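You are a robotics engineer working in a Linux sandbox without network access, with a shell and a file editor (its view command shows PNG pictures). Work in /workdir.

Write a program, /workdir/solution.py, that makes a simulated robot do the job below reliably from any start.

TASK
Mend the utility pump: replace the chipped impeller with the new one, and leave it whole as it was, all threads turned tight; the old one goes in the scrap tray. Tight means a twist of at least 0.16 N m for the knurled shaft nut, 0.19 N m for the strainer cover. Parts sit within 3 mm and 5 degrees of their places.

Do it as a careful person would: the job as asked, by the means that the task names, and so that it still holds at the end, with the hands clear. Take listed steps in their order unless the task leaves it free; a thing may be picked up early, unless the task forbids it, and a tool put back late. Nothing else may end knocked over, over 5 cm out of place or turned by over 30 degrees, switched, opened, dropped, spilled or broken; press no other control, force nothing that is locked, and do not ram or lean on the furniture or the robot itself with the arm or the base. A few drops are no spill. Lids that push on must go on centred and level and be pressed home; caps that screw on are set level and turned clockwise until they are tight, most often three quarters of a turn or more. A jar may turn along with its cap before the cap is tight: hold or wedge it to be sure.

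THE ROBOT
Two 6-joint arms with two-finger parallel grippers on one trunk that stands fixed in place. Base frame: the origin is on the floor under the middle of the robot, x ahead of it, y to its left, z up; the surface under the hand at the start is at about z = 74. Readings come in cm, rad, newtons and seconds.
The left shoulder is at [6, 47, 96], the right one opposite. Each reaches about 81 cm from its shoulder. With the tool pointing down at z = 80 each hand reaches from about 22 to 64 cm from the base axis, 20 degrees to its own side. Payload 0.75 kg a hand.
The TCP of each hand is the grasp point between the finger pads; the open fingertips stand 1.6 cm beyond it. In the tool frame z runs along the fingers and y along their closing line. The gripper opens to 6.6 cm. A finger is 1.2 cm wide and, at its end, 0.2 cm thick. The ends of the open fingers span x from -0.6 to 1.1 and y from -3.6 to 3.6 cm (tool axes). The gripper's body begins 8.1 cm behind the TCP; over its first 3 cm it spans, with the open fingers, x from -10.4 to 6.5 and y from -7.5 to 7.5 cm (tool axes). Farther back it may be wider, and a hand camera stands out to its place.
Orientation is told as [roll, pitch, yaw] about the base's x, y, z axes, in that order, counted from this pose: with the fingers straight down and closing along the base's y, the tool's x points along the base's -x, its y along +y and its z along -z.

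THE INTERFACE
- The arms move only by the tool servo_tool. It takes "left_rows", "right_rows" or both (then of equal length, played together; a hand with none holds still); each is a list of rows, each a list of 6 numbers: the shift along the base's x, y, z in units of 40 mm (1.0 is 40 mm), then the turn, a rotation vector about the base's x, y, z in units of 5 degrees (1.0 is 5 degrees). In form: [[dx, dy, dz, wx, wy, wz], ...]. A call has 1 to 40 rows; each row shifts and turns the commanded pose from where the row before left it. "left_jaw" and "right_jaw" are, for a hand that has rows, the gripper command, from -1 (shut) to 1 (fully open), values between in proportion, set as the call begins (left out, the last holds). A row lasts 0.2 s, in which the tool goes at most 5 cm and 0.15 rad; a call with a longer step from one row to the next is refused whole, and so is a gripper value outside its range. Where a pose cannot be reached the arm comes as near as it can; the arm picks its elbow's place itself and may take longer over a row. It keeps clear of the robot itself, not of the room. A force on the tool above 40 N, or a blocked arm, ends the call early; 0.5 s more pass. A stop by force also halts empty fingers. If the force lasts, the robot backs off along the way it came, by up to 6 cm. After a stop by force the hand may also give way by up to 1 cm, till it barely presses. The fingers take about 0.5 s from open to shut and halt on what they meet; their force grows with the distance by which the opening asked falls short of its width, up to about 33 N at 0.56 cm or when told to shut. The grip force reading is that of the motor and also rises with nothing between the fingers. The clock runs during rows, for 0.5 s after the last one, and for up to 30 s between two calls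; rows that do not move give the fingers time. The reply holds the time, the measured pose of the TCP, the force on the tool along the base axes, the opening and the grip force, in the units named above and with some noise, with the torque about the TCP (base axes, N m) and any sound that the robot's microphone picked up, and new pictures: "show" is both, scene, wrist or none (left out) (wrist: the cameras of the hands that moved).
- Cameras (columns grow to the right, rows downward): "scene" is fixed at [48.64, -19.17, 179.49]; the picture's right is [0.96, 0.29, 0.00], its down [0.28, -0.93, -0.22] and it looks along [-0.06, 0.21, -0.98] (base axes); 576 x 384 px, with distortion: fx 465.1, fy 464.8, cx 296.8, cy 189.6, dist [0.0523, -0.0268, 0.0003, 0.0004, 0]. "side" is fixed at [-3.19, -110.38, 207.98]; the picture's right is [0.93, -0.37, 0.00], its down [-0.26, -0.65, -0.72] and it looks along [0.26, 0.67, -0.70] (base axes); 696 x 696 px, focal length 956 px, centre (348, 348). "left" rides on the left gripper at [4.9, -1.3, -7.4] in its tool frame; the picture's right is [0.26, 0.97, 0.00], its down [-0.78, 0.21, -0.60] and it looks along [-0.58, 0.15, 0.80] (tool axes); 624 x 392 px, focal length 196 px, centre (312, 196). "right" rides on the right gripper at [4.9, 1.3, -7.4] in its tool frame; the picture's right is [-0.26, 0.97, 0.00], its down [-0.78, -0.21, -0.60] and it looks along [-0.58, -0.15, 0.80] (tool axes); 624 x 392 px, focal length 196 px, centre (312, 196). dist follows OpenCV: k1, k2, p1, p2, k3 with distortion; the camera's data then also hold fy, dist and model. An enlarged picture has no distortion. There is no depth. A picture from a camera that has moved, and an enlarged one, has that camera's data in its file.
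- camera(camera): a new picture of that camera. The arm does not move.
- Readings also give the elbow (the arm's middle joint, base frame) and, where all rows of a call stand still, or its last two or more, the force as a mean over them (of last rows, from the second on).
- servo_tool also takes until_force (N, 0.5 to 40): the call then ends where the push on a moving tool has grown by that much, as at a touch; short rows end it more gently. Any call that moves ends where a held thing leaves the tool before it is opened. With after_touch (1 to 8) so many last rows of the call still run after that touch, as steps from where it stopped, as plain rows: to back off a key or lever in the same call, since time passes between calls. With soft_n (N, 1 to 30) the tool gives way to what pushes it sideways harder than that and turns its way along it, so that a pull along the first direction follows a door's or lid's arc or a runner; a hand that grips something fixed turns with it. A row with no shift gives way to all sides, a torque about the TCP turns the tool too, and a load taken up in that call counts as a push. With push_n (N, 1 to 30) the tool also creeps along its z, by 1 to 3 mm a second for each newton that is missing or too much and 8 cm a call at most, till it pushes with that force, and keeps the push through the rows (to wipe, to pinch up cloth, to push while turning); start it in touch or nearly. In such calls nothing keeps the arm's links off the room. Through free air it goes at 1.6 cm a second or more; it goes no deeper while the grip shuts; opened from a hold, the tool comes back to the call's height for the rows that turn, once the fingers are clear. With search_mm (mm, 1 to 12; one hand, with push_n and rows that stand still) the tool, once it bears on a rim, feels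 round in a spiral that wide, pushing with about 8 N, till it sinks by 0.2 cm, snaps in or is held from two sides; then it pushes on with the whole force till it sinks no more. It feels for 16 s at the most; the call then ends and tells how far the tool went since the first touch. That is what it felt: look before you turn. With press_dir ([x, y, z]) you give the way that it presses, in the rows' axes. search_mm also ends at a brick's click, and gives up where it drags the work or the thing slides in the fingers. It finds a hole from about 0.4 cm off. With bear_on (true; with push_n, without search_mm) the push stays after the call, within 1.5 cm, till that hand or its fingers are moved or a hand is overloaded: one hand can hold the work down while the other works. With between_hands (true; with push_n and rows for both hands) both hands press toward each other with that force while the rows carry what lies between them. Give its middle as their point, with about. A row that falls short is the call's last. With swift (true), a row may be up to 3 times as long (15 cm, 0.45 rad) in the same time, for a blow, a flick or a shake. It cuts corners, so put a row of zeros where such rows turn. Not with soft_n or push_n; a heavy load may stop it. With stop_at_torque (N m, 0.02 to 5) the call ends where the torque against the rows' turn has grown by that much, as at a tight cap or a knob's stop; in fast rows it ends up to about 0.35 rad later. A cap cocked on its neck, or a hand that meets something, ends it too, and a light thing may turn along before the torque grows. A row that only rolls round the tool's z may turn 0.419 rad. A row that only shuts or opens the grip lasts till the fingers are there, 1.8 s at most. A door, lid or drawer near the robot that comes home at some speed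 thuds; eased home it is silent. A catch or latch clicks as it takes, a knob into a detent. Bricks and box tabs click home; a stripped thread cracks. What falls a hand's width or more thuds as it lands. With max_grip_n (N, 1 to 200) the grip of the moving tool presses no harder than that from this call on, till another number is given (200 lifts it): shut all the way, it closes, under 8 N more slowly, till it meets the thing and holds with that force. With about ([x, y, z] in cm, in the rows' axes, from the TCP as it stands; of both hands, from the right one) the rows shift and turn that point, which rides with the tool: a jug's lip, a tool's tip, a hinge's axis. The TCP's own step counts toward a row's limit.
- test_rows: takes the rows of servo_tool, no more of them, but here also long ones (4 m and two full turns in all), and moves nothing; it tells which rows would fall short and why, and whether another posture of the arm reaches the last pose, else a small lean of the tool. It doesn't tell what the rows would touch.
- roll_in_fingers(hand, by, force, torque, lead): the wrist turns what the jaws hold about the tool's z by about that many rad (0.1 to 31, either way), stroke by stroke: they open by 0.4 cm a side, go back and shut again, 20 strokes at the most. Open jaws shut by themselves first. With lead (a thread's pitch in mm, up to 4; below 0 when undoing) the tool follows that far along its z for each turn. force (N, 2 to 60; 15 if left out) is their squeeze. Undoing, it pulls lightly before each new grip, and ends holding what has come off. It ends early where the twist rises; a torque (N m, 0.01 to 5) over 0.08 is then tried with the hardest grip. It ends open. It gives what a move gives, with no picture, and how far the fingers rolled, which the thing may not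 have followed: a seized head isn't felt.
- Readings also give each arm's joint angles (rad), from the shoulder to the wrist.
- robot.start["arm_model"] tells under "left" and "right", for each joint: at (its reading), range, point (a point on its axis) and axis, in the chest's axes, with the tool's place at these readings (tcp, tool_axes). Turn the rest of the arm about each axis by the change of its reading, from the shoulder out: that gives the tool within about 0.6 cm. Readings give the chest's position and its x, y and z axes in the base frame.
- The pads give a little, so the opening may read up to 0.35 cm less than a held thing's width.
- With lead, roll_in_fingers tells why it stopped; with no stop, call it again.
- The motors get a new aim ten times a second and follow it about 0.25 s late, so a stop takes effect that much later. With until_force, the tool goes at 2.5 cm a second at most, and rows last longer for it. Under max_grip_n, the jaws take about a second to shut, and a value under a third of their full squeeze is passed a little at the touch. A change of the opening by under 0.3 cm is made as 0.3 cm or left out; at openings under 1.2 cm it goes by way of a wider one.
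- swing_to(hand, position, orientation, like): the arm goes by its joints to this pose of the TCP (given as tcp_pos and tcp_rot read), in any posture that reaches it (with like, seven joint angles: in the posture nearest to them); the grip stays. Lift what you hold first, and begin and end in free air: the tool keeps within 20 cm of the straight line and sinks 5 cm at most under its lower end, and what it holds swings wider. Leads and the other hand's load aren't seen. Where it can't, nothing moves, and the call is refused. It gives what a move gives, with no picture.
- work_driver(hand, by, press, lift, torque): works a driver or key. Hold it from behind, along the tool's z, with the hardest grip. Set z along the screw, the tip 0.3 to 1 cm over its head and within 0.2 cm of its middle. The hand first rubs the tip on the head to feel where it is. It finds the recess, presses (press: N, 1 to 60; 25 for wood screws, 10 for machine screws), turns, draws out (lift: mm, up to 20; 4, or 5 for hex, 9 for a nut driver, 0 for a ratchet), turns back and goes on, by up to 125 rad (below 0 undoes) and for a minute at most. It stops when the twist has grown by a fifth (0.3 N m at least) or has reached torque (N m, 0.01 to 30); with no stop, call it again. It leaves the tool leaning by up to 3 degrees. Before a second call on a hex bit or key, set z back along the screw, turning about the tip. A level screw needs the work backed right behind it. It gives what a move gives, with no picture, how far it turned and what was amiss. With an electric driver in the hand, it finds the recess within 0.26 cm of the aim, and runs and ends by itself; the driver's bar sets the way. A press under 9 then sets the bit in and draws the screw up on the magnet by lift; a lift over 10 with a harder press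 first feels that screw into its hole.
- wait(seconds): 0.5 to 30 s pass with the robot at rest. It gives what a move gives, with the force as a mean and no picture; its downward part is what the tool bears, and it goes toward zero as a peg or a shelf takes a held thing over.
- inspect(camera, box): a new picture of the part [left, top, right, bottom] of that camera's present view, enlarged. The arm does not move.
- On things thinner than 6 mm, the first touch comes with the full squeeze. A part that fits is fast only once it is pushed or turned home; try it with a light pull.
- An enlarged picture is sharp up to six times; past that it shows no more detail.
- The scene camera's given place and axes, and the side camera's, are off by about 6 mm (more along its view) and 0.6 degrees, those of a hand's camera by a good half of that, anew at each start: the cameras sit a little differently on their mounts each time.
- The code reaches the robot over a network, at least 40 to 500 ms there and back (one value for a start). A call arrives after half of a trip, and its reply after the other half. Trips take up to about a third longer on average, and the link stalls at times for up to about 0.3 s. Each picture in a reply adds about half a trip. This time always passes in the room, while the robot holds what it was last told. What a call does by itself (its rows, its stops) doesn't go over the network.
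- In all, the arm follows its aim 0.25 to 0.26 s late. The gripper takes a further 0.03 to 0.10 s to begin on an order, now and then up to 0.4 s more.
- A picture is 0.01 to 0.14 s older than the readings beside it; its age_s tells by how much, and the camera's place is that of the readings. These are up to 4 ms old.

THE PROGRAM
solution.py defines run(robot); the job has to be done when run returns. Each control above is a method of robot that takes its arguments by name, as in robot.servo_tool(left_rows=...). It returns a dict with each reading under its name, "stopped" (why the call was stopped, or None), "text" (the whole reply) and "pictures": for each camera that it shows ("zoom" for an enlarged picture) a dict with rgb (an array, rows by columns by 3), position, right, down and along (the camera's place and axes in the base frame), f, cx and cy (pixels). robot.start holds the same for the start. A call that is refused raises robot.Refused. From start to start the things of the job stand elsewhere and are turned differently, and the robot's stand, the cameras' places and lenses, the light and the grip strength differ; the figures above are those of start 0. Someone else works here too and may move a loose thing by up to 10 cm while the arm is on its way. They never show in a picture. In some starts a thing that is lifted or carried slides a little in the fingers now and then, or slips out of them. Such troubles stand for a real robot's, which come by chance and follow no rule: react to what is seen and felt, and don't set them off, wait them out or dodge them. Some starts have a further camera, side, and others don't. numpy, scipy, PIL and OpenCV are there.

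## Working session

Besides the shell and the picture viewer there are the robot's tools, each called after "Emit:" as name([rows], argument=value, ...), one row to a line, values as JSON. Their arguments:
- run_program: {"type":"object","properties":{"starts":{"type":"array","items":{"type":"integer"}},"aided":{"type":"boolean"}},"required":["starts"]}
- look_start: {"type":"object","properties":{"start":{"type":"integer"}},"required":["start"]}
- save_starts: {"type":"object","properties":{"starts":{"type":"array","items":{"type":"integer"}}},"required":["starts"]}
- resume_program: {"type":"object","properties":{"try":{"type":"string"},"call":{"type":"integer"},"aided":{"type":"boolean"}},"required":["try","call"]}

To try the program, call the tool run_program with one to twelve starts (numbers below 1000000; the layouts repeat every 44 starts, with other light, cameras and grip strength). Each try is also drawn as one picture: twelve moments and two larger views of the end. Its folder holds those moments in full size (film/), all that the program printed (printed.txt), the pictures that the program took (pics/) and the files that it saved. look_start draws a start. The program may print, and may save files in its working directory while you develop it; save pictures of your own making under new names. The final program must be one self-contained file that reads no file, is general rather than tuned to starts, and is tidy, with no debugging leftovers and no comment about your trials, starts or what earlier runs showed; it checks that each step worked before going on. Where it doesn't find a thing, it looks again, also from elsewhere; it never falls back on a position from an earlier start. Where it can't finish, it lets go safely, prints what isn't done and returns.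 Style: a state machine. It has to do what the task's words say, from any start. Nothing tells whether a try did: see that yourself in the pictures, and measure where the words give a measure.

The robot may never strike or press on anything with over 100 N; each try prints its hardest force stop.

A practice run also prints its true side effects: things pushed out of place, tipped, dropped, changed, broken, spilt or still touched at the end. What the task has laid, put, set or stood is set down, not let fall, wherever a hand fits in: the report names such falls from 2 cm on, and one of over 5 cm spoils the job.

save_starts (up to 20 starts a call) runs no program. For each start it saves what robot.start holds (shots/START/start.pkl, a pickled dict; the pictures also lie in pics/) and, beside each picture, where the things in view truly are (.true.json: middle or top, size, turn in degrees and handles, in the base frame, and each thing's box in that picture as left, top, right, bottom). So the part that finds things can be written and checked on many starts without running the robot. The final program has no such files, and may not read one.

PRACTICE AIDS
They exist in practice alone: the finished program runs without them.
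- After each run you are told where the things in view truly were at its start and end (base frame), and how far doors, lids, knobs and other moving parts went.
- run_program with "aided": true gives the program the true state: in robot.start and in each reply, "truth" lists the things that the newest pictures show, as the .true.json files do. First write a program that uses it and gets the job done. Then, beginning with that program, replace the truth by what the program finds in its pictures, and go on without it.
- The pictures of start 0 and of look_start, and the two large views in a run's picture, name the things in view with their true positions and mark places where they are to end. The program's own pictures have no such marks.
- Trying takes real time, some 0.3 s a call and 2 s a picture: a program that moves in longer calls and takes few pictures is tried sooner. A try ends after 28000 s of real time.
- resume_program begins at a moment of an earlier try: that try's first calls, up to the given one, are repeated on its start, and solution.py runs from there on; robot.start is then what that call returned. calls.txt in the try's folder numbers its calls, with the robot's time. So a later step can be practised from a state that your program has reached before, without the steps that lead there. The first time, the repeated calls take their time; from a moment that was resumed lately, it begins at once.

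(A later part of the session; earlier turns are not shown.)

```bash
cd /workdir && cat src/e_hand.py
```

```text
# ---------------------------------------------------------------- cameras and hands

PAD_DEPTH = 1.0         # how far beyond the TCP the pads take a part
STROKE = 5.48           # the wrist's turn between two grips
ROOMY = 2.0             # reach to spare on the way from place to place
DEAD_BAND = np.array([0.4, 0.4, 0.7])       # how far from its command a free hand may come to rest


class Setback(Exception):
    """A step didn't work."""


class Dropped(Setback):
    def __init__(self, part, place):
        super().__init__(f"the {part.name} has left the fingers")
        self.part, self.place = part, place


def tool_pose(p, yaw, lean=(0, 0, 0)):
    """The pose of a tool that points down, is turned by yaw and then leant by a rotation vector."""
    return Pose(p, turn(np.array(lean, float)) @ spin(yaw) @ DOWN)


def pad_point(part):
    return np.array([part.ahead, 0.04, PAD_DEPTH])


def grasp_pose(part, foot, yaw, lean=0.0):
    """The tool's pose round a part that stands at foot; it leans back about the fingers' closing line."""
    R = spin(yaw) @ turn([0, -lean, 0]) @ DOWN
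    return Pose(foot + UP * (part.pinch + 0.4 * np.sin(lean)) - R @ pad_point(part), R)


def gripper_points(opening):
    """Points on the outside of the fingers, the body and the camera, in the tool's frame."""
    fingers = [(0.3 + x * (0.55 + 0.25 * d), opening / 2 + 0.25 + 0.46 * d, FINGER_TIP - d)
               for d in (0, 1, 2.5, 4, 6) for x in (-1, 0, 1)]
    body = [(x, y, -8.1) for x, y in ((2.3, 7.5), (-2.3, 7.5), (0, 7.5), (-3, 4), (-7, 2.9), (-10.4, 2.9), (-10.4, 0))]
    half = np.array(fingers + body + [(6.5, 0, -6.2), (6.2, 2.8, -6.2), (3.5, 3.5, -6.2)])
    return np.r_[half, half * [1, -1, 1]]


def clearance(points, posts):
    """How far points stay from upright posts, given as rows of x, y, radius and top."""
    across = np.linalg.norm(points[..., None, :2] - posts[:, :2], axis=-1) - posts[:, 2]
    return np.maximum(across, points[..., None, 2] - posts[:, 3]).min(axis=(-1, -2))


class Link:
    """The robot, with its newest readings."""

    def __init__(self, robot):
        self.robot, self.start, self.readings = robot, robot.start, dict(robot.start)

    def call(self, control, **arguments):
        reply = getattr(self.robot, control)(**arguments)
        self.readings.update(reply)
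        return reply


class Camera:
    def __init__(self, link, name):
        self.link, self.name = link, name

    def placed(self, picture):
        return View(picture)

    def zoom(self, box):
        return self.link.call("inspect", camera=self.name, box=[int(round(b)) for b in box])["pictures"]["zoom"]

    def view(self, points=None):
        """A new picture; given points, it is enlarged as far as it holds them."""
        if points is not None:
            whole = self.placed(self.link.start["pictures"][self.name])
            frame, u = np.array([whole.width, whole.height]), np.clip(whole.pixels(points), 0, [whole.width, whole.height])
            reach = frame * max((np.ptp(u, axis=0) / frame).max() / 2, 1 / 12)
            if reach[0] < 0.45 * frame[0]:
                middle = np.clip((u.min(0) + u.max(0)) / 2, reach, frame - reach)
                return self.placed(self.zoom([*(middle - reach), *(middle + reach)]))
        return self.placed(self.link.call("camera", camera=self.name)["pictures"][self.name])


class Hand(Camera):
    """One arm. Poses are true ones: the readings are corrected by what the hand's camera sees of the board."""

    def __init__(self, link, side):
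        super().__init__(link, side)
        model = link.start["arm_model"][side]
        chest = Pose(link.start["chest position"], np.array(link.start["chest axes"]).T)
        self.shoulder, elbow, wrist = chest(np.array(model["point"])[[1, 3, 5]])
        self.upper_arm, self.forearm = size(elbow - self.shoulder), size(wrist - elbow)
        self.droop = np.arccos(unit(elbow - self.shoulder)[2]) + model["range"][1][1] - model["at"][1] - 0.03
        self.length = size(chest(model["tcp"]) - wrist)
        self.home = tool_pose(self.shoulder + [24, 0, 8], 0)
        self.mount = nominal_mount(side)
        self.offset, self.twist, self.lost = np.zeros(3), np.eye(3), True
        self.aim, self.adrift = self.read, False        # the commanded pose; a pushing call shifts it unseen
        self.load, self.grip = None, None               # the part in the fingers and its pose in the tool's frame

    def value(self, name):
        return self.link.readings[f"{self.name}_{name}"]

    @property
    def read(self):
        return Pose(self.value("tcp_pos"), Rotation.from_euler("xyz", self.value("tcp_rot")).as_matrix() @ DOWN)

    @property
    def pose(self):
        return Pose(self.read.p + self.offset, self.twist @ self.read.R)

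    @property
    def opening(self):
        return self.value("gripper_width")

    def as_read(self, pose):
        return Pose(pose.p - self.offset, self.twist.T @ pose.R)

    # ---- seeing

    def placed(self, picture):
        view = View(picture, self.pose @ self.mount)
        for hull in finger_hulls(self.opening):
            view.hide(self.pose(hull))
        return view

    def calibrate(self):
        width, height = self.link.start["pictures"][self.name]["rgb"].shape[1::-1]
        mount = find_mount(self.zoom([0.34 * width, 0.27 * height, 0.66 * width, 0.59 * height]), self.name, self.opening)
        self.mount = mount or self.mount
        return mount is not None

    def locate(self, board):
        """Corrects the hand's pose by the board's outline, if enough of it is in sight."""
        view = self.view()
        if self.load:
            view.hide(self.load.hull(self.pose @ self.grip, 0.2))
        fit = fit_board(view, board, self.pose.p, self.lost)
        if np.sum(fit.agree >= 8) < (3 if self.lost else 2) or fit.count < (60 if self.lost else 35):
            return False
        true = board @ fit.pose.inv() @ self.pose
        self.offset, self.twist, self.lost = true.p - self.read.p, true.R @ self.read.R.T, False
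        return True

    def lookout(self, point, R):
        """The tool pose with these axes from which a point is seen well clear of the fingers."""
        return self.eased(Pose(point - R @ self.mount([0, -10.3, 19.4]), R), spare=ROOMY)

    # ---- reach

    def heading(self, p):
        """The yaw that the tool has at p with its last joint in the middle."""
        return float(np.arctan2(*(p - self.shoulder)[1::-1]))

    def split(self, pose):
        """A tool pose's yaw, as the last joint can reach it, and its lean."""
        lean = swing(-UP, pose.R[:, 2])
        heading = self.heading(pose.p)
        return heading + wrap(Pose(R=turn(-lean) @ pose.R @ DOWN).yaw - heading), lean

    def slack(self, pose):
        """How many cm of reach the arm has to spare at this pose; the upper arm can droop only so far."""
        read = self.as_read(pose)
        wrist = read.p - self.length * read.R[:, 2] - self.shoulder
        out, up = size(wrist[:2]), wrist[2]
        pitch = min(np.arctan2(out, up), self.droop)
        return self.forearm - np.hypot(out - self.upper_arm * np.sin(pitch), up - self.upper_arm * np.cos(pitch))

    def eased(self, pose, point=(0, 0, 0), spare=0.9):
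        """The pose, leant about a point of the tool toward the shoulder as far as the arm needs to reach it."""
        axis = np.cross(UP, unit((self.shoulder - pose.p) * [1, 1, 0]))
        for _ in range(8):
            short = spare - self.slack(pose)
            if short > 0.02:
                pose = pose.moved(rotation=axis * min(short / self.length, 0.1), pivot=pose(point))
        return pose

    def placing(self, foot, yaw):
        """The tool's pose that has the load stand level at foot, turned by yaw."""
        return self.eased(Pose(foot, spin(yaw)) @ self.grip.inv(), self.grip.p)

    def load_yaw(self, yaw):
        """The yaw of the level load when the tool has this one."""
        R = self.grip.R.T
        return yaw - Pose(R=turn(-swing(-UP, R[:, 2])) @ R @ DOWN).yaw

    def outline(self):
        points = gripper_points(self.opening)
        return np.r_[points, self.load.hull(self.grip)] if self.load else points

    # ---- moving

    def follow(self, aims, rest=0, opening=None, **options):
        """Runs through commanded poses, one a row; gives why the robot stopped early, if it did."""
        path = [self.aim, *aims]
        path += path[-1:] * rest
        rows = [[*((b.p - a.p) / 4), *(rotvec(b.R @ a.R.T) / (5 * DEG))] for a, b in zip(path, path[1:])]
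        if opening is not None:
            options[f"{self.name}_jaw"] = float(np.clip(opening / 3.3 - 1, -1, 1))
        for first in range(0, len(rows), 40):
            stopped = self.link.call("servo_tool", **{f"{self.name}_rows": rows[first:first + 40]}, **options)["stopped"]
            last = min(first + 40, len(rows))
            self.aim, self.adrift = path[last], self.adrift or "push_n" in options
            if stopped:
                row = re.search(r"row (\d+)", stopped)
                k = min(first + int(row[1]), last) if row else last
                self.aim = self.read if "measured" in stopped else self.reached(path[k - 1], path[k])
                return stopped
        return None

    def reached(self, a, b):
        """The pose on a row's line that lies nearest to the measured one."""
        row = np.r_[b.p - a.p, 20 * rotvec(b.R @ a.R.T)]
        got = np.r_[self.read.p - a.p, 20 * rotvec(self.read.R @ a.R.T)]
        row *= got @ row / max(row @ row, 1e-9)
        return a.moved(row[:3], row[3:] / 20)

    def way(self, a, b, step):
        """Poses from a to b, at most step cm apart, that keep the last joint within its range."""
        (yaw0, lean0), (yaw1, lean1) = self.split(a), self.split(b)
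        n = int(max(size(b.p - a.p) / step, (abs(yaw1 - yaw0) + size(lean1 - lean0)) / 0.13)) + 1
        return [tool_pose(a.p + s * (b.p - a.p), yaw0 + s * (yaw1 - yaw0), lean0 + s * (lean1 - lean0))
                for s in np.arange(1, n + 1) / n]

    def go(self, target, step=3.0, **options):
        """Moves through free air, where the measured pose tells about where the command lies."""
        if self.adrift:
            self.aim, self.adrift = Pose(self.read.p, self.aim.R), False
        stopped = self.follow(self.way(self.aim, self.as_read(target), step), 1, **options)
        self.aim = Pose(self.read.p + np.clip(self.aim.p - self.read.p, -DEAD_BAND, DEAD_BAND), self.aim.R)
        return stopped

    def nudge(self, shift=(0, 0, 0), rotation=(0, 0, 0), step=0.4):
        return self.follow(self.way(self.aim, self.aim.moved(shift, rotation), step), 1)

    def rise(self, height, step=1.0):
        """Goes straight up, however far below the hand its command lay."""
        goal = self.pose.p + UP * height
        for _ in range(4):
            shift = goal - self.pose.p
            if shift[2] > 0.6:
                self.nudge([*(0.5 * shift[:2]), shift[2] + 0.4], step=step)
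        self.check_load()

    def level(self, target, angle=0.9 * DEG):
        """Leads the soft wrist into the target's orientation."""
        for _ in range(5):
            rotation = rotvec(target.R @ self.pose.R.T)
            if size(rotation) > angle:
                self.nudge(rotation=0.8 * rotation)

    def settle(self, target, point, across=0.1, along=0.18):
        """Leads a point of the tool to its target by adding what the soft arm falls short to the command."""
        lag, moved = self.aim.p - self.read.p, 1.0
        for _ in range(16):
            shift, strain = target(point) - self.pose(point), self.aim.p - self.read.p - lag
            if size(shift[:2]) < across and abs(shift[2]) < along:
                return True
            if size(strain[:2]) > 1.2 or abs(strain[2]) > 2.2:
                break
            dz = 0.0
            if abs(shift[2]) > 0.7 * along and (size(shift[:2]) < 0.3 or shift[2] < -2.2 or shift[2] > 0):
                dz = np.clip(0.7 * shift[2] + 0.12 * np.sign(shift[2]) * (moved < 0.02), -1.2, 1.2)
            z = self.pose.p[2]
            self.nudge([*(0.8 * shift[:2]), dz])
            moved = abs(self.pose.p[2] - z) if dz else 1.0
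        shift = target(point) - self.pose(point)
        return size(shift[:2]) < 2 * across and abs(shift[2]) < 2 * along

    def lower(self, foot, first=0.0, until=-1.0):
        """Steers the load down toward foot until it rests or is only until cm above it; gives its height there.

        first is how much higher it may meet something. The joints follow truly only while they keep moving
        one way, so the hand never pauses to correct sideways.
        """
        idle, friction = 0.0, [3.5]
        for _ in range(40):
            shift, z = foot - self.pose(self.grip.p), self.pose.p[2]
            if -shift[2] < until:
                break
            dz = np.clip(0.4 * (-shift[2] - first), 0.3, 1.2)
            self.nudge([*(0.7 * shift[:2] * (idle < 0.1)), -dz])
            self.check_load()
            sunk, force = z - self.pose.p[2], self.value("ft_force")[2]
            idle, friction = (0.0, friction + [force]) if sunk > 0.6 * dz else (idle + dz - sunk, friction)
            if idle > 0.1 and force > np.median(friction) + 5.5 or idle > 2.4:
                self.nudge(UP * 0.3 * idle)
                break
        return self.pose(self.grip.p)[2] - foot[2]

    def roll(self, angle, rise=0.0, step=0.25, rest=1, **options):
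        """Turns the last joint, counter-clockwise from above, and rises by so many cm meanwhile."""
        n, axis = int(abs(angle) / step) + 1, -self.aim.R[:, 2]
        aims = [self.aim.moved(UP * rise * s, axis * angle * s) for s in np.arange(1, n + 1) / n]
        try:
            return self.follow(aims, rest, **options)
        except self.link.robot.Refused:
            if step < 0.15:
                raise
            return self.roll(angle, rise, 0.14, rest, **options)

    def roll_to(self, yaw, **options):
        return self.roll(yaw - self.split(self.pose)[0], **options)

    def wiggle(self, force):
        """Turns the load to and fro while pulling it up with this force, or pressing it down with a negative one."""
        pivot = self.aim(self.grip.p)
        aims = [self.aim.moved(rotation=UP * 4.5 * DEG * np.sin(k * np.pi / 4), pivot=pivot) for k in range(1, 17)]
        self.follow(aims, 1, push_n=abs(force), press_dir=[0, 0, np.sign(force)])
        self.check_load()

    def comes_away(self):
        """Whether the load follows a light pull."""
        z = self.pose.p[2]
        self.follow([], 10, push_n=3, press_dir=[0, 0, 1])
        self.check_load()
        return self.pose.p[2] - z > 0.4

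    def twist_step(self):
        """Turns a little clockwise and gives the torque against it."""
        self.roll(-2.5 * DEG, rest=2)
        return self.value("moment")[2]

    # ---- holding

    def grab(self, part, pose):
        """Shuts the fingers on a part that stands at pose, and tells whether they have it."""
        grip = self.pose.inv() @ pose
        self.follow([], 3, opening=0)
        if abs(self.opening - part.width) > 0.2:
            self.follow([], 3, opening=part.gape)
            return False
        self.load, self.grip = part, grip.moved([0, pad_point(part)[1] - grip([0, 0, part.pinch])[1], 0])
        return True

    def let_go(self, gape, rise=2.0):
        self.load = None
        if self.adrift:
            self.aim, self.adrift = Pose(self.read.p, self.aim.R), False
        top = self.aim.raised(rise + max(self.read.p[2] - self.aim.p[2], 0))
        self.follow([self.aim] * 3 + self.way(self.aim, top, 1.0), 1, opening=gape)

    def check_load(self):
        if self.load and self.opening < self.load.width - 0.7:
            part, self.load = self.load, None
            raise Dropped(part, self.pose(self.grip.p))
```

```bash
cd /workdir && cat src/f_bench.py
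```

```text
# ---------------------------------------------------------------- the bench: what is where, and moving things about

LEANS = np.array([0, 10, 20, 30]) * DEG


class Bench:
    def __init__(self, robot):
        self.link = Link(robot)
        self.hands = [Hand(self.link, side) for side in ("left", "right")]
        self.cameras = [Camera(self.link, name) for name in ("scene", "side") if name in robot.start["pictures"]]
        self.worker = self.scrapper = None          # the hands that reach the pump and the tray
        self.board = self.pump = None
        self.mounted = {OLD, NUT, COVER}
        self.places = {}                            # where each loose thing was last seen
        self.uneven = []                            # spots of the board where nothing can be set down
        self.vanes = {}                             # how whole each pair of an impeller's vanes looks

    def holder(self, part):
        return next((hand for hand in self.hands if hand.load is part), None)

    def taker(self, part):
        return self.scrapper if part is OLD else self.worker

    def height(self, pose):
        return pose.p[2] - self.pump.p[2]

    # ---- room to move

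    def posts(self, but=None):
        """The pump and the loose things as upright posts."""
        x, y, z = self.pump.p
        posts = [(x, y, 8.3, BOARD_Z + 2.2), (x, y, 5.7, z + 0.4), (*self.pump([7, 0, 0])[:2], 2.2, z),
                 (x, y, COVER.radius, z + COVER.height) if COVER in self.mounted else (x, y, 3.6, z + SHAFT_TOP + 0.3)]
        return np.array(posts + [(*pose.p[:2], thing.radius, pose.p[2] + thing.height)
                                 for thing, pose in self.places.items()
                                 if thing is not but and thing not in self.mounted and not self.holder(thing)])

    def surroundings(self, part, foot):
        """The posts that count for a grasp at foot; beyond the board's far edge something tall may stand."""
        fence = [(*self.board([BOARD_HALF[0] + 500 + gap, 0, 0])[:2], 500, top) for gap, top in ((2, 80), (4.5, 86), (6.5, 102))]
        return np.r_[self.posts(part)[4 if foot[2] > self.pump.p[2] - 1 else 0:], fence]

    def merit(self, hand, tool, part, posts):
        """The least of the room round the open gripper and the reach to spare, in cm, up to 2."""
        return min(clearance(tool(gripper_points(part.gape)), posts), hand.slack(tool) - 0.5, 2.0)

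    def cleared(self, hand, poses, floor):
        """By how much these poses have to be raised to keep the hand clear of things and above a floor."""
        points = np.array([pose(hand.outline()) for pose in poses])
        rise = max(floor - points[..., 2].min(), 0.0)
        while clearance(points + UP * rise, self.posts()).min() < 2.0:
            rise += 0.5
        return rise

    def travel(self, hand, target, **options):
        """Goes up as far as needed, across and down."""
        here, stops = hand.pose, []
        if size((target.p - here.p)[:2]) > 1.5 or size(rotvec(target.R @ here.R.T)) > 10 * DEG:
            low = min(here.p[2], target.p[2])
            ends = [pose.raised(low - pose.p[2]) for pose in (here, target)]
            safe = low + 0.6 + self.cleared(hand, ends[:1] + hand.way(*ends, 3.0), BOARD_Z + COVER.height + 1.5)
            stops = [hand.eased(pose.raised(safe - pose.p[2]), spare=ROOMY) for pose in (here, target) if safe - pose.p[2] > 0.9]
        for stop in stops + [target]:
            for _ in range(2):
                stopped = hand.go(stop, **options)
                hand.check_load()
                if stopped:
                    raise Setback(f"the {hand.name} hand was stopped on its way")
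                if size(stop.p - hand.pose.p) < 1.4:
                    break

    def send_home(self, *hands):
        for hand in hands:
            if size(hand.pose.p - hand.home.p) > 5:
                self.travel(hand, hand.home)

    def bring(self, hand, target, **options):
        """Takes one hand to work, with the other out of its way."""
        self.send_home(*(other for other in self.hands if other is not hand))
        self.travel(hand, target, **options)

    def look_from(self, hand, point, R):
        pose = hand.lookout(point, R)
        self.bring(hand, hand.eased(pose.raised(self.cleared(hand, [pose], BOARD_Z + 6)), spare=ROOMY))

    # ---- looking

    def support(self, view, thing, foot):
        """Where along the line of sight the thing stands: on the board or beside it."""
        face = foot + UP * thing.face
        on_board = np.all(np.abs(self.board.inv()(view.on_plane(face, BOARD_Z + thing.face))[:2]) < BOARD_HALF)
        return view.on_plane(face, (BOARD_Z if on_board and thing is not TRAY else TABLE_Z) + thing.face) - UP * thing.face

    def search(self, camera, thing, centre, half):
        """Looks for a thing on the level of centre and notes where it is; gives whether it was there."""
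        view = camera.view(centre + lattice(half + thing.radius, half + thing.radius, *np.eye(3)[:2]))
        for foot in likely_places(view, thing, centre, half, 4):
            guess = Pose(foot if foot[2] > BOARD_Z + 5 else self.support(view, thing, foot))
            if self.examine(camera, thing, guess, min(0.3 + 0.35 * thing.radius, 1.5), 1.3):
                return True
        return False

    def examine(self, camera, thing, guess, doubt, depth):
        """Looks closely at a thing and notes where it is; gives whether it was there."""
        view = camera.view(thing.hull(guess, doubt + 0.4))
        load = getattr(camera, "load", None)
        if load:
            view.hide(load.hull(camera.pose @ camera.grip, 0.2))
        fit = fit_thing(view, thing, guess, doubt, depth)
        if fit.share < 0.52 or fit.count < 25 or not has_colour(view, thing, fit.pose):
            return False
        self.note(thing, fit)
        return True

    def note(self, thing, fit):
        self.places[thing] = fit.pose
        if thing.shape is impeller_shape:
            self.vanes[thing] = (fit.agree[:6] / np.maximum(fit.seen[:6], 1)).reshape(2, 3).min(0)

    def overlook(self, thing, centre):
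        """Looks for a thing with the fixed cameras, ever wider, and then with the hands' from along the board."""
        self.send_home(*self.hands)
        for camera in self.cameras:
            if any(self.search(camera, thing, centre, half) for half in (15, 30, 60)):
                return
        for y in (0, -20, 20, -40, 40):
            point = np.array([*self.board([0, y, 0])[:2], centre[2]])
            hand = min(self.hands, key=lambda hand: size(point - hand.shoulder))
            self.look_from(hand, point + UP * 8, spin(hand.heading(point)) @ DOWN)
            if self.search(hand, thing, point, 25):
                return
        raise Setback(f"the {thing.name} is nowhere to be seen")

    def find(self, part):
        """Brings a hand over a loose part and sees where it now is."""
        for again in (False, True):
            if again:
                self.overlook(part, np.array([*self.places[part].p[:2], BOARD_Z]))
            _, hand, tool = self.own_grasp(part) if self.own_grasp(part)[0] > 0.6 else self.any_grasp(part)
            place = self.places[part].p
            self.look_from(hand, place, tool.R)
            hand.locate(self.board)
            levels = [(np.array([*place[:2], BOARD_Z]), 14)]
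            if size((place - self.pump.p)[:2]) < 10:
                levels.append((self.pump([0, 0, 1.2]), 6))
            if any(self.search(hand, part, centre, half) for centre, half in levels):
                return
        raise Setback(f"the {part.name} can't be seen from close by")

    def see_load(self, hand, view):
        """Measures how the load sits in the fingers; it may have slid or pivoted there."""
        part, guess = hand.load, hand.pose @ hand.grip
        fits = []
        for angle in np.array([0, 12, -12, 25, -25]) * DEG:
            start = guess.moved(rotation=hand.pose.R[:, 1] * angle, pivot=hand.pose(pad_point(part)))
            fits.append(fit_thing(view, part, start, 0.6, 0.6, 6 * DEG))
            if fits[-1].share > 0.62:
                break
        fit = max(fits, key=lambda fit: fit.share)
        if fit.share < 0.4:
            raise Setback(f"the {part.name} can't be made out in the fingers")
        hand.grip = hand.pose.inv() @ fit.pose
        return fit.pose

    def feel(self, hand):
        hand.check_load()
        self.see_load(hand, hand.view(hand.load.hull(hand.pose @ hand.grip, 1.2)))

    def sight(self, part):
        """Measures the pump, and a part on it or in the hand above it, in one picture; gives the part's pose."""
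        hand = self.worker
        guess = hand.pose @ hand.grip if hand.load else self.places[part]
        view = hand.view(np.r_[self.pump(arc(FLANGE_RADIUS + 0.6, 0, 12)[0]), part.hull(guess, 0.8)])
        if hand.load:
            pose = self.see_load(hand, view)
        else:
            fit = fit_thing(view, part, Pose(guess.p, spin(guess.yaw)), 0.7)
            if fit.share < 0.42:
                raise Setback(f"the {part.name} isn't to be seen on the pump")
            self.note(part, fit)
            pose = fit.pose
        view.hide(part.hull(pose, 0.1))
        fit = fit_pump(view, self.pump, 0.7)
        if fit.count < 20 or fit.share < 0.4:
            raise Setback("the pump's flange can't be made out")
        self.pump = Pose(fit.pose.p, spin(fit.pose.yaw))
        if part is NUT and not hand.load:       # its size tells its distance less well than the shaft's axis does
            ray, off = pose([0, 0, part.height]) - view.pose.p, self.pump.p - pose.p
            pose = self.places[part] = Pose(pose.p + ray * (off[:2] @ ray[:2]) / (ray[:2] @ ray[:2]))
        return pose

    # ---- choosing grasps and spots

    def grasp_yaws(self, hand, part, pose):
        """The tool's yaws to choose from, each with its drawback. An impeller is taken by two vane tips."""
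        heading = hand.heading(pose.p)
        if part.shape is not impeller_shape:
            return [(heading + turned, 0.2 * abs(turned)) for turned in np.arange(-150, 151, 30) * DEG]
        whole = self.vanes.get(part, np.ones(3))
        turns = [(wrap(pose.yaw + (60 * k - 91) * DEG - heading), whole.max() - whole[k % 3]) for k in range(6)]
        return [(heading + turned, 0.2 * abs(turned) + flaw) for turned, flaw in turns if abs(turned) < 2.7]

    def best_grasp(self, part, pose, hands, leans):
        """The merit, hand and tool pose of the best way to take a part that stands at pose."""
        posts, options = self.surroundings(part, pose.p), []
        for hand, lean in itertools.product(hands, leans):
            for yaw, drawback in self.grasp_yaws(hand, part, pose):
                tool = grasp_pose(part, pose.p, yaw, lean)
                merit = self.merit(hand, tool, part, posts)
                options.append((merit - drawback - lean - (merit < 0.6), merit, hand, tool))
        return max(options, key=lambda option: option[0])[1:]

    def tray_lean(self):
        """How far the tool has to lean to reach into the tray; some lean also keeps its body back from what stands there."""
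        hand, foot = self.scrapper, self.places[TRAY].p
        leans = np.arange(15, 41, 5) * DEG
        return next((lean for lean in leans if hand.slack(grasp_pose(OLD, foot, hand.heading(foot), lean)) > 2), leans[-1])

    def own_grasp(self, part, pose=None):
        """The best grasp with which the part can go straight to where it belongs."""
        leans = [0.0] if part.thread else LEANS if part is NEW else [self.tray_lean()]
        return self.best_grasp(part, pose or self.places[part], [self.taker(part)], leans)

    def any_grasp(self, part):
        return self.best_grasp(part, self.places[part], self.hands, LEANS)

    def free_spot(self, hand):
        """The foot and yaw at which to set the load down, so that it can be taken from there to where it belongs."""
        part, options = hand.load, []
        posts = self.surroundings(part, self.board.p)
        taken = np.r_[posts, [(*spot[:2], 3.8, 100) for spot in self.uneven]]
        end = np.sign(self.board.inv()(self.worker.shoulder)[1])
        for spot in lattice(24, 2, *np.eye(3)[:2]):
            foot = self.board(spot)
            room = clearance(foot[None], taken) - part.radius
            if np.any(np.abs(spot[:2]) > BOARD_HALF - max(part.radius + 0.6, 3.4)) or room < 1.0:
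                continue
            liking = 0.1 * min(room, 6) + (0.04 * min(end * spot[1], 20) - 0.03 * abs(spot[0] + 2) if part.thread else 0)
            for turned in np.arange(-90, 91, 30) * DEG:
                yaw = hand.load_yaw(hand.heading(foot) + turned)
                tool = hand.placing(foot, yaw)
                score = liking - 0.2 * abs(turned) - (7 + 3 * abs(turned)) * (tool @ hand.grip).tilt
                options.append((score, self.merit(hand, tool, part, posts) if hand.slack(tool) < 0.7 else
                                min(clearance(tool(gripper_points(part.gape)), posts), 2.0), foot, yaw))
        best = (-np.inf, None, None)
        for score, merit, foot, yaw in sorted(options, key=lambda option: -option[0] - option[1]):
            if score + merit <= best[0]:
                break
            merit = min(merit, self.own_grasp(part, Pose(foot, spin(yaw)))[0])
            if merit > 0.8 and score + merit > best[0]:
                best = (score + merit, foot, yaw)
        if best[1] is None:
            raise Setback(f"there is no room to set the {part.name} down")
        return best[1:]

    # ---- picking up and setting down

    def pick(self, hand, part, tool):
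        """Takes a part that was just found, with about this tool pose, and lifts it a little."""
        grip = tool.inv() @ Pose(self.places[part].p, spin(self.places[part].yaw))
        period = part.period if part.shape is impeller_shape else 1e-9

        def target():
            pose, yaw = self.places[part], (tool @ grip).yaw
            return hand.eased(Pose(pose.p, spin(yaw + wrap(pose.yaw - yaw, period))) @ grip.inv(), pad_point(part))

        self.bring(hand, target().raised(4.5), opening=part.gape)
        hand.level(target())
        for above in (1.6, 0.0):
            if not self.examine(hand, part, self.places[part], 0.8, 0.5):
                raise Setback(f"the {part.name} isn't where it was")
            hand.level(target(), 2 * DEG)
            settled = hand.settle(target().raised(above), pad_point(part), along=0.5 if above else 0.18)
        if not (settled and hand.grab(part, self.places[part])):
            hand.let_go(part.gape, 5.0)
            raise Setback(f"the fingers didn't get the {part.name}")
        hand.rise(3.5)
        self.feel(hand)

    def set_down(self, hand, foot, yaw):
        """Lowers the load onto foot from above it, and lets go once it rests there."""
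        part = hand.load
        self.travel(hand, hand.placing(foot + UP * 3.5, yaw))
        self.feel(hand)
        target = hand.placing(foot, yaw)
        hand.level(target, 1.5 * DEG)
        first = part.radius * np.sin((target @ hand.grip).tilt)
        if hand.lower(foot, first + 0.3) > first + 0.9:
            self.uneven.append(foot)
            hand.rise(3.5)
            raise Setback(f"something is in the way of the {part.name}")
        self.places[part] = Pose([*hand.pose(hand.grip.p)[:2], foot[2]], spin((hand.pose @ hand.grip).yaw))
        hand.let_go(part.gape, 4.0)
```

```bash
cd /workdir && cat src/g_job.py; cat dev/dbg.py
```

```text
# ---------------------------------------------------------------- the job

class Job(Bench):
    """Each public method is the action of a state; it returns when its step is done, or raises Setback."""

    def __init__(self, robot):
        super().__init__(robot)
        self.hexagon = None         # the yaw of the shaft's hexagon on the pump
        self.setbacks = Counter()

    def survey(self, _):
        for hand in self.hands:
            hand.go(hand.home, opening=6.6)
        self.board = self._board()
        self.pump = self.board @ Pose(FLANGE)
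        for hand in self.hands:
            self._acquaint(hand)
        self.overlook(COVER, self.pump.p)
        self.pump = Pose([*self.places[COVER].p[:2], self.pump.p[2]], self.pump.R)
        self.overlook(NEW, self.board.p)
        self.uneven = [self.places[NEW].p]
        self.overlook(TRAY, np.array([*self.board.p[:2], TABLE_Z]))
        self.scrapper = min(self.hands, key=lambda hand: size(self.places[TRAY].p - hand.shoulder))
        self.worker = max(self.hands, key=lambda hand: hand.slack(grasp_pose(COVER, self.pump.p, 0)) + 2 * (hand is self.scrapper))

    def _board(self):
        for camera in self.cameras:
            fit = find_board(camera.view())
            if fit.share > 0.6 and np.sum(fit.agree > 15) >= 3:
                return fit.pose
        for hand in self.hands:
            hand.go(tool_pose([24, 0.25 * hand.shoulder[1], 108], 0))
            fit = find_board(hand.view())
            hand.go(hand.home)
            if fit.share > 0.4 and np.sum(fit.agree > 10) >= 3:
                return fit.pose
        raise Setback("the board is nowhere to be seen")

    def _acquaint(self, hand):
        """Finds where the hand's camera sits on it, and then where the hand truly is."""
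        side, calibrated = np.sign(hand.shoulder[1]), False
        for x, y, yaw in ((-10, 20, 0), (-8, 16, -0.5), (-12, 24, 0.5), (-6, 12, -1.0)):
            if hand.lost or not calibrated:
                self.bring(hand, hand.eased(tool_pose(self.board([x, side * y, 26]), side * yaw)))
                calibrated = calibrated or hand.calibrate()
                hand.locate(self.board)
        if hand.lost or not calibrated:
            raise Setback(f"the {hand.name} hand can't get its bearings")

    # ---- work on the pump

    def _come_over(self, part, yaw):
        """Brings the open hand over a part on the pump and looks at it."""
        hand = self.worker
        if hand.load:
            hand.let_go(part.gape)
        if part not in self.places:
            self.places[part] = self.pump @ Pose([0, 0, part.seat])
        hover = hand.eased(grasp_pose(part, self.places[part].p + UP * 3.5, yaw), pad_point(part))
        self.bring(hand, hover, opening=part.gape)
        hand.locate(self.board)
        hand.level(hover)
        self.sight(part)

    def _take_hold(self, part, yaw):
        """Grips a part on the pump from just above it; gives the height of its foot."""
        hand = self.worker
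        for _ in range(3):
            pose = self.sight(part)
            target = hand.eased(grasp_pose(part, pose.p, yaw), pad_point(part))
            hand.level(target, 2 * DEG)
            if hand.settle(target, pad_point(part), 0.12, 0.2) and hand.grab(part, pose):
                return self.height(pose)
            hand.let_go(part.gape)
        raise Setback(f"the fingers didn't get the {part.name} on the pump")

    def _wind_back(self, part, yaw):
        self.worker.let_go(part.gape)
        self.worker.roll_to(yaw, step=0.4)

    def _lift_off(self, part):
        hand = self.worker
        self.mounted.discard(part)
        hand.rise(SHAFT_TOP + 2.2 - self.height(hand.pose @ hand.grip), step=0.5)

    def _offer(self, part, yaw, first, touch, across):
        """Brings the load over the pump and lowers it until it rests; gives its pose in the pump's frame.

        At the height first it has to be within across cm of the axis; at the height touch it should come to rest.
        """
        hand = self.worker
        self.bring(hand, hand.placing(self.pump([0, 0, first + 3.2]), yaw))
        hand.locate(self.board)
        self.feel(hand)
        for _ in range(4):
            target = hand.placing(self.pump([0, 0, first + 2.7]), yaw)
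            hand.level(target)
            hand.settle(target, hand.grip.p, 0.25, 0.4)
            self.sight(part)
            hand.lower(self.pump([0, 0, first]), until=1.3)
            self.sight(part)
            hand.lower(self.pump([0, 0, first]), until=0.4)
            if size((hand.pose(hand.grip.p) - self.pump.p)[:2]) < across:
                break
        hand.lower(self.pump([0, 0, touch]), first - touch)
        pose = self.sight(part)
        return self.pump.inv() @ pose

    def _back_off(self, part, why):
        self._lift_off(part)
        raise Setback(f"the {part.name} {why}")

    def unscrew(self, part):
        hand, thread = self.worker, part.thread
        yaw = hand.heading(self.pump.p) - STROKE / 2
        rise = thread.lead * STROKE / (2 * np.pi)
        self._come_over(part, yaw)
        for _ in range(int((thread.mouth - part.seat) / rise) + 6):
            height = self._take_hold(part, yaw) + rise
            hand.roll(STROKE, rise)
            if height > thread.mouth - 0.18 and hand.opening > part.width - 0.3 and hand.comes_away():
                return self._lift_off(part)
            self.places[part] = self.places[part].raised(rise)
            self._wind_back(part, yaw)
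        raise Setback(f"the {part.name} doesn't come loose")

    def pull(self, part):
        """Works the tight impeller up its hexagon by turning it to and fro."""
        hand = self.worker
        self._come_over(part, hand.heading(self.pump.p))
        if self.hexagon is None:
            self.hexagon = self.places[part].yaw - self.pump.yaw
        yaw = min(self.grasp_yaws(hand, part, self.places[part]), key=lambda option: option[1])[0]
        hand.roll_to(yaw)
        height = self._take_hold(part, yaw)
        start = hand.pose.p[2]
        for k in range(20):
            hand.wiggle(min(5 + k / 3, 8))
            risen = hand.pose.p[2] - start
            self.places[part] = Pose(self.pump([0, 0, min(height + risen, HEX_TOP)]), self.places[part].R)
            if height + risen > HEX_TOP + 0.3 and self.height(self.sight(part)) > HEX_TOP + 0.15:
                return self._lift_off(part)
            if hand.opening < part.width - 0.25:
                break
        raise Setback(f"the {part.name} still sits on the shaft")

    def slip_on(self, part):
        """Threads the impeller over the shaft and starts it on the hexagon."""
        hand = self.worker
        yaw = hand.load_yaw(hand.heading(self.pump.p))
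        yaw += wrap(self.pump.yaw + self.hexagon - yaw, part.period)
        if self._offer(part, yaw, SHAFT_TOP, HEX_TOP, 0.2).p[2] > HEX_TOP + 0.6:
            self._back_off(part, "rests on the shaft")
        for k in range(8):
            hand.wiggle(-5 - k / 2)
            pose = self.sight(part)
            if self.height(pose) < HEX_TOP - 0.3:
                self.mounted.add(part)
                self.places[part] = pose
                return
        self._back_off(part, "doesn't go onto the hexagon")

    def press_home(self, part):
        hand = self.worker
        if not hand.load:
            self._come_over(part, hand.split(hand.pose)[0])
            yaw = min(self.grasp_yaws(hand, part, self.places[part]), key=lambda option: option[1])[0]
            hand.roll_to(yaw)
            self._take_hold(part, yaw)
        height = HEX_TOP
        for k in range(10):
            hand.wiggle(-min(8 + 1.5 * k, 18))
            before, height = height, self.height(self.sight(part))
            if height < part.seat + 0.15 and before - height < 0.07 or hand.opening < part.width - 0.2:
                break
        self.places[part] = Pose(self.pump([0, 0, part.seat]), spin(self.pump.yaw + self.hexagon))
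        hand.nudge(UP * 0.5)
        hand.let_go(part.gape, 3.0)
        if self.height(self.sight(part)) > part.seat + 0.17:
            raise Setback(f"the {part.name} isn't home yet")

    def start_thread(self, part):
        """Sets the part on its thread, gives it a first turn and tries it with a light pull."""
        hand, thread = self.worker, part.thread
        yaw = hand.heading(self.pump.p) + STROKE / 2
        pose = self._offer(part, hand.load_yaw(yaw), thread.rim, thread.mouth, 0.6 * thread.play)
        if size(pose.p[:2]) > thread.play or pose.p[2] > thread.mouth + 0.3 or pose.tilt > 5 * DEG:
            self._back_off(part, "doesn't enter its thread")
        start = hand.split(hand.pose)[0]
        if hand.roll_to(yaw - STROKE, step=0.2, push_n=3, stop_at_torque=0.15):
            hand.check_load()
            hand.roll_to(start)
            if hand.comes_away():
                self._back_off(part, "binds on its thread")
        elif hand.comes_away():
            self._back_off(part, "hasn't caught its thread")
        self.mounted.add(part)
        self.places[part] = Pose(self.pump([0, 0, thread.mouth - 0.8 * thread.lead]))
        self._wind_back(part, yaw)

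    def tighten(self, part):
        hand, thread = self.worker, part.thread
        yaw = hand.heading(self.pump.p) + STROKE / 2
        rise = thread.lead * STROKE / (2 * np.pi)
        if hand.load or abs(hand.split(hand.pose)[0] - yaw) > 0.2:
            self._come_over(part, yaw)
        stopped = False
        for _ in range(int((thread.mouth - part.seat) / rise) + 8):
            friction = self._wrist_friction() if stopped else None
            left = self._take_hold(part, yaw - 10 * DEG * bool(stopped)) - part.seat
            if stopped and left < 0.2 and self._snug(part, friction):
                return hand.let_go(part.gape, 3.0)
            stopped = hand.roll_to(yaw - STROKE, rise=-rise, step=0.14 if left > 0.25 else 0.09, stop_at_torque=0.1)
            stopped = stopped or left < 0.04 or hand.opening < part.width - 0.2
            self._wind_back(part, yaw)
        raise Setback(f"the {part.name} doesn't get tight")

    def _wrist_friction(self):
        """The torque reading of the empty hand while it turns in small steps."""
        return np.mean([self.worker.twist_step() for _ in range(5)][1:])

    def _snug(self, part, friction):
        """Turns on in small steps until the twist is felt to be enough; False if it doesn't rise that far.

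        The readings are noisy: the fewer of them there are, the further they have to lie above the mark.
        """
        twists = []
        for k in range(20):
            twists.append(self.worker.twist_step() - friction)
            if any(np.mean(twists[-n:]) > part.thread.twist + 0.2 / n for n in range(1, len(twists) + 1)):
                return True
            if k >= 6 and np.mean(twists[-3:]) < 0.07:
                break
        return False

    # ---- carrying

    def park(self, part):
        """Leaves the part standing free on the board, where the hand that needs it next can take it."""
        if not self.holder(part):
            self.find(part)
            if self.own_grasp(part)[0] > 0.6 and self.places[part].p[2] < BOARD_Z + 5:
                return
            merit, hand, tool = self.any_grasp(part)
            if merit < 0.2:
                raise Setback(f"no hand can get at the {part.name}")
            self.pick(hand, part, tool)
        hand = self.holder(part)
        foot, yaw = self.free_spot(hand)
        self.travel(hand, hand.placing(foot + UP * 12, yaw))
        hand.locate(self.board)
        self.set_down(hand, foot, yaw)

    def fetch(self, part):
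        """Has the part in the hand that is to put it in place, in a grip that will do for that."""
        hand = self.taker(part)
        if self.holder(part):
            self.feel(self.holder(part))
        else:
            self.find(part)
            merit, _, tool = self.own_grasp(part)
            if merit > 0.6:
                self.pick(hand, part, tool)
        if hand.load is not part or not self._well_held(hand):
            raise Setback(f"the {part.name} has to be taken anew")

    def _well_held(self, hand):
        part = hand.load
        pad = hand.grip.inv()(pad_point(part)) - UP * part.pinch
        if part is OLD:
            foot = self.places[TRAY].p
            return pad[2] > -0.9 and (hand.placing(foot, hand.load_yaw(hand.heading(foot))) @ hand.grip).tilt < 12 * DEG
        straight = -hand.grip.R[2, 2] > np.cos((7 if part.thread else 40) * DEG)
        return straight and size(pad[:2]) < 0.5 and abs(pad[2]) < 0.55 and abs(hand.opening - part.width) < 0.2

    def scrap(self, part):
        hand = self.scrapper

        def above(point):
            return hand.placing(point, hand.load_yaw(hand.heading(point)))

        def gate():
            toward = unit((self.places[TRAY].p - hand.shoulder) * [1, 1, 0])
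            return np.array([*(hand.shoulder + 30 * toward)[:2], BOARD_Z + 10])

        for again in (False, True):
            if again:
                self.travel(hand, above(gate()))
                self.overlook(TRAY, self.places[TRAY].p)
            self.bring(hand, above(gate()))
            self.look_from(hand, self.places[TRAY].p, above(self.places[TRAY].p).R)
            if self.search(hand, TRAY, self.places[TRAY].p, 13):
                break
        else:
            raise Setback("the scrap tray can't be seen from close by")
        self.travel(hand, above(self.places[TRAY]([0, 0, TRAY.height + 4])))
        if not self.examine(hand, TRAY, self.places[TRAY], 1.0, 0.5):
            raise Setback("the scrap tray isn't where it was")
        floor = self.places[TRAY]([0, 0, TRAY_FLOOR])
        self.set_down(hand, floor, hand.load_yaw(hand.heading(floor)))
        self.look_from(hand, floor, hand.pose.R)
        inside = self.examine(hand, TRAY, self.places[TRAY], 1.0, 0.5) and self.examine(hand, part, self.places[part], 1.2, 0.5) \
            and np.abs(self.places[TRAY].inv()(self.places[part].p)[:2]).max() < 3.2
        self.travel(hand, tool_pose(gate() + UP * 10, hand.heading(floor)))
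        if not inside:
            raise Setback(f"the {part.name} isn't seen in the tray")

    def withdraw(self, _):
        self.send_home(*self.hands)

    def give_up(self):
        """Sets down what a hand still holds, if it can, and clears both hands."""
        for hand in self.hands:
            for _ in range(3):
                try:
                    if hand.load in self.mounted:
                        hand.let_go(hand.load.gape)
                    elif hand.load:
                        self.park(hand.load)
                    if self.pump:
                        self.send_home(hand)
                    break
                except Setback as setback:
                    print(f"While giving up: {setback}.")


STATES = {
    # state:            action, its part, the next state, the state after a setback
    "survey":           (Job.survey, None, "unscrew cover", "survey"),
    "unscrew cover":    (Job.unscrew, COVER, "park cover", "unscrew cover"),
    "park cover":       (Job.park, COVER, "unscrew nut", "park cover"),
    "unscrew nut":      (Job.unscrew, NUT, "park nut", "unscrew nut"),
    "park nut":         (Job.park, NUT, "pull old", "park nut"),
    "pull old":         (Job.pull, OLD, "pass old on", "pull old"),
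    "pass old on":      (Job.park, OLD, "fetch old", "pass old on"),
    "fetch old":        (Job.fetch, OLD, "scrap old", "pass old on"),
    "scrap old":        (Job.scrap, OLD, "fetch new", "fetch old"),
    "fetch new":        (Job.fetch, NEW, "slip new on", "re-lay new"),
    "re-lay new":       (Job.park, NEW, "fetch new", "re-lay new"),
    "slip new on":      (Job.slip_on, NEW, "press new home", "fetch new"),
    "press new home":   (Job.press_home, NEW, "fetch nut", "press new home"),
    "fetch nut":        (Job.fetch, NUT, "start nut", "re-lay nut"),
    "re-lay nut":       (Job.park, NUT, "fetch nut", "re-lay nut"),
    "start nut":        (Job.start_thread, NUT, "tighten nut", "fetch nut"),
    "tighten nut":      (Job.tighten, NUT, "fetch cover", "tighten nut"),
    "fetch cover":      (Job.fetch, COVER, "start cover", "re-lay cover"),
    "re-lay cover":     (Job.park, COVER, "fetch cover", "re-lay cover"),
    "start cover":      (Job.start_thread, COVER, "tighten cover", "fetch cover"),
    "tighten cover":    (Job.tighten, COVER, "withdraw", "tighten cover"),
    "withdraw":         (Job.withdraw, None, "done", "withdraw"),
}
PATIENCE = 6            # setbacks in one state


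def step(job, state):
    """Runs one state and gives the next."""
    action, part, after, instead = STATES[state]
    try:
        action(job, part)
    except Setback as setback:
        print(f"{state}: {setback}.")
        job.setbacks[state] += 1
        if isinstance(setback, Dropped):
            job.places[setback.part] = Pose([*setback.place[:2], BOARD_Z])
        if action in (Job.unscrew, Job.pull) and part not in job.mounted:
            return after
        return instead if job.setbacks[state] < PATIENCE else "give up"
    return after


def run(robot):
    job, state = Job(robot), "survey"
    while state not in ("done", "give up"):
        last, state = state, step(job, state)
    if state == "done":
        print("The new impeller is in, nut and cover are tight, and the old impeller lies in the scrap tray.")
        return
    job.give_up()
    undone = []
    while last != "withdraw":
        undone.append(last)
        last = STATES[last][2]
    print("Not done:", ", ".join(undone or ["withdraw"]) + ".")


# ======== development only
import pickle, traceback, time, os
np.set_printoptions(precision=2, suppress=True, linewidth=220)
LOG=[]; TRUTH={}; SNAP={}; TRACE=[]
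THINGS={t.name:t for t in (COVER,NUT,OLD,NEW,TRAY)}
SHORT={'strainer cover':'cover','knurled':'nut','chipped':'old','new imp':'new','utility':'pump','scrap':'tray'}
def note(*a): TRACE.append(f"{len(LOG)+BASE[0]} t{NOW[0]:.0f} "+' '.join(str(x) for x in a))
BASE=[0]; NOW=[0]
_call=Link.call
def _logged(self,control,**a):
    r=_call(self,control,**a); NOW[0]=self.readings['t']
    for t in r.get('truth',[]): TRUTH[t['name']]=t
    LOG.append(dict(n=len(LOG)+1+BASE[0],name=control,k=a,r={k:v for k,v in self.readings.items() if k not in('pictures','arm_model')},stopped=r.get('stopped'),pics={c:{k:v for k,v in p.items() if k!='rgb'} for c,p in r.get('pictures',{}).items()}))
    if r.get('stopped'): note('  STOP',r['stopped'][:110])
    for l in r.get('text','').split('\n'):
        if 'sound' in l or 'microphone' in l or 'heard' in l: note('  SOUND',l[:140])
    return r
Link.call=_logged
_view=Camera.view
def _v(self,points=None):
    v=_view(self,points); LOG[-1].update(vpose=(v.pose.p,v.pose.R),side=self.name)
    if isinstance(self,Hand): LOG[-1].update(mount=(self.mount.p,self.mount.R),tool=(self.pose.p,self.pose.R),load=self.load and self.load.name)
    return v
Camera.view=_v
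def truth_of(name):
    key={'shaft nut':'knurled'}.get(name,name)
    for k,t in TRUTH.items():
        if key in k: return f"{t.get('centre') or t.get('top')} {t.get('foot_top_z')} y{t.get('yaw')} t{t.get('tilt')}"
    return ''
def fmt(x):
    if isinstance(x,Pose): return f"{x.p} y{x.yaw/DEG:.0f} t{x.tilt/DEG:.1f}"
    if isinstance(x,Fit): return f"{fmt(x.pose)} {x.agree} sh{x.share:.2f}"
    if isinstance(x,Thing): return x.name
    if isinstance(x,(float,np.floating)): return f"{x:.2f}"
    if isinstance(x,tuple): return '('+', '.join(fmt(y) for y in x)+')'
    if isinstance(x,Camera): return x.name
    return str(x)
def hs(h):
    yaw,lean=h.split(h.pose)
    return f"{h.name[0]} {h.pose.p} y{yaw/DEG:.0f} {(lean[:2]/DEG).round(1)} F{np.round(h.value('ft_force'))} Mz{h.value('moment')[2]} w{h.opening}"
def traced(name,extra):
    f=globals()[name]
    def g(*a,**k):
        r=f(*a,**k); note('   ',name,extra(a,r)); return r
    globals()[name]=g
def _ft(a,r):
    LOG[-1].setdefault('fits',[]).append((a[1].name,r.pose.p,r.pose.R,r.share,a[2].p,a[2].R)); return f"{a[1].name} {fmt(r)} | {truth_of(a[1].name)}"
def _fp(a,r):
    LOG[-1].setdefault('fits',[]).append(('pump',r.pose.p,r.pose.R,r.share,a[1].p,a[1].R)); return f"{fmt(r)} {r.errors[:3]}"
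traced('fit_thing',_ft); traced('fit_pump',_fp); traced('find_board',lambda a,r:fmt(r))
traced('fit_board',lambda a,r:f"{r.agree} d{r.pose.p-a[1].p} {(rotvec(r.pose.R@a[1].R.T)/DEG).round(1)} err{(r.errors[3:]/DEG).round(1)}")
traced('find_mount',lambda a,r:r and r.p)
def tracem(cls,name):
    f=getattr(cls,name)
    def g(self,*a,**k):
        n=len(LOG); r=f(self,*a,**k)
        h=self if isinstance(self,Hand) else None
        note('  ',name,f'[{len(LOG)-n}]',fmt(r)[:120] if r is not None else '',hs(h) if h else '',('| '+truth_of(h.load.name)) if h and h.load else ''); return r
    setattr(cls,name,g)
for _n in 'go settle lower roll wiggle comes_away grab let_go level'.split(): tracem(Hand,_n)
for _n in 'free_spot'.split(): tracem(Bench,_n)
for _n in '_offer _snug _wrist_friction _well_held'.split(): tracem(Job,_n)
class _P(pickle.Pickler):
    def persistent_id(self,o):
        if isinstance(o,Thing): return 'T'+o.name
        if isinstance(o,Link): return 'L'
        if isinstance(o,type) and o in (Pose,Hand,Camera,Job): return 'C'+o.__name__
def snap(job):
    def enc(o):
        if isinstance(o,Thing): return ('T',o.name)
        if isinstance(o,Link): return ('L',)
        if isinstance(o,Pose): return ('P',o.p,o.R)
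        if isinstance(o,Camera): return ('C',o.name)
        if isinstance(o,Counter): return ('N',dict(o))
        if isinstance(o,dict): return ('D',[(enc(k),enc(v)) for k,v in o.items()])
        if isinstance(o,set): return ('S',[enc(v) for v in o])
        if isinstance(o,list): return ('A',[enc(v) for v in o])
        return ('V',o)
    return dict(job=enc(job.__dict__),hands=[enc(h.__dict__) for h in job.hands],readings={k:v for k,v in job.link.readings.items() if k!='pictures'})
def unsnap(job,s):
    cams={c.name:c for c in job.hands+job.cameras}
    def dec(o):
        k=o[0]
        return THINGS[o[1]] if k=='T' else job.link if k=='L' else Pose(o[1],o[2]) if k=='P' else cams[o[1]] if k=='C' else Counter(o[1]) if k=='N' else {dec(a):dec(b) for a,b in o[1]} if k=='D' else {dec(v) for v in o[1]} if k=='S' else [dec(v) for v in o[1]] if k=='A' else o[1]
    job.__dict__.update(dec(s['job']))
    for h,d in zip(job.hands,s['hands']): h.__dict__.update(dec(d))
    job.link.readings={**s['readings'],**job.link.readings}
_step=step
def step(job,state):
    SNAP[len(LOG)+BASE[0]]=(state,snap(job)); note('STATE',state,f'real {time.time()-T0:.0f}')
    print(f"[{len(LOG)+BASE[0]} t{NOW[0]:.0f} r{time.time()-T0:.0f}] {state}")
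    if state==STOP_AT: return 'done'
    try: return _step(job,state)
    finally: save()
def save():
    pickle.dump(LOG,open('log.pkl','wb')); pickle.dump(SNAP,open('snap.pkl','wb')); open('trace.txt','w').write('\n'.join(TRACE)+'\n')
_run=run; T0=time.time(); RESUME=None; STOP_AT=None
def run(robot):
    for t in robot.start.get('truth',[]): TRUTH[t['name']]=t
    try:
        if not RESUME: return _run(robot)
        d,n=RESUME; first=pickle.load(open(f'/workdir/runs/{d}/start.pkl','rb')); now=dict(robot.start); BASE[0]=n
        robot.start.update({**first,**now,'pictures':first['pictures']}); state,s=pickle.load(open(f'/workdir/runs/{d}/snap.pkl','rb'))[n]
        job=Job(robot); job.link.readings=now; unsnap(job,s); job.setbacks.clear()
        while state not in('done','give up'): state=step(job,state)
    except Exception: print(traceback.format_exc()[-1200:])
    finally:
        save(); pickle.dump(robot.start,open('start.pkl','wb'))
```

```bash
cd /workdir && cat runs/030_start12/printed.txt; grep -n "STATE" runs/030_start12/trace.txt; ls runs/030_start12
```

```text
[0 t0 r0] survey
[19 t20 r17] unscrew cover
[43 t64 r59] park cover
[63 t94 r88] unscrew nut
[162 t266 r268] park nut
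[178 t290 r295] pull old
[198 t326 r341] pass old on
[221 t357 r381] fetch old
[245 t382 r403] scrap old
[276 t423 r445] fetch new
[296 t456 r469] slip new on
[321 t487 r511] press new home
[328 t501 r536] fetch nut
fetch nut: the shaft nut isn't where it was.
[340 t513 r544] re-lay nut
[345 t516 r547] fetch nut
[367 t538 r562] start nut
[395 t581 r616] tighten nut
tighten nut: the shaft nut doesn't get tight.
[636 t963 r1069] tighten nut
[797 t1165 r1284] fetch cover
[816 t1189 r1304] start cover
[838 t1232 r1356] tighten cover
[902 t1333 r1449] withdraw
The new impeller is in, nut and cover are tight, and the old impeller lies in the scrap tray.
1:0 t0 STATE survey real 0
16:19 t20 STATE unscrew cover real 17
37:43 t64 STATE park cover real 59
49:63 t94 STATE unscrew nut real 88
118:162 t266 STATE park nut real 268
128:178 t290 STATE pull old real 295
148:198 t326 STATE pass old on real 341
159:221 t357 STATE fetch old real 381
175:245 t382 STATE scrap old real 403
197:276 t423 STATE fetch new real 445
213:296 t456 STATE slip new on real 469
233:321 t487 STATE press new home real 511
243:328 t501 STATE fetch nut real 536
255:340 t513 STATE re-lay nut real 544
260:345 t516 STATE fetch nut real 547
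275:367 t538 STATE start nut real 562
296:395 t581 STATE tighten nut real 616
553:636 t963 STATE tighten nut real 1069
718:797 t1165 STATE fetch cover real 1284
734:816 t1189 STATE start cover real 1304
756:838 t1232 STATE tighten cover real 1356
803:902 t1333 STATE withdraw real 1449
calls.txt
film
film.png
log.pkl
pics
printed.txt
snap.pkl
solution.py
start.pkl
trace.txt
```

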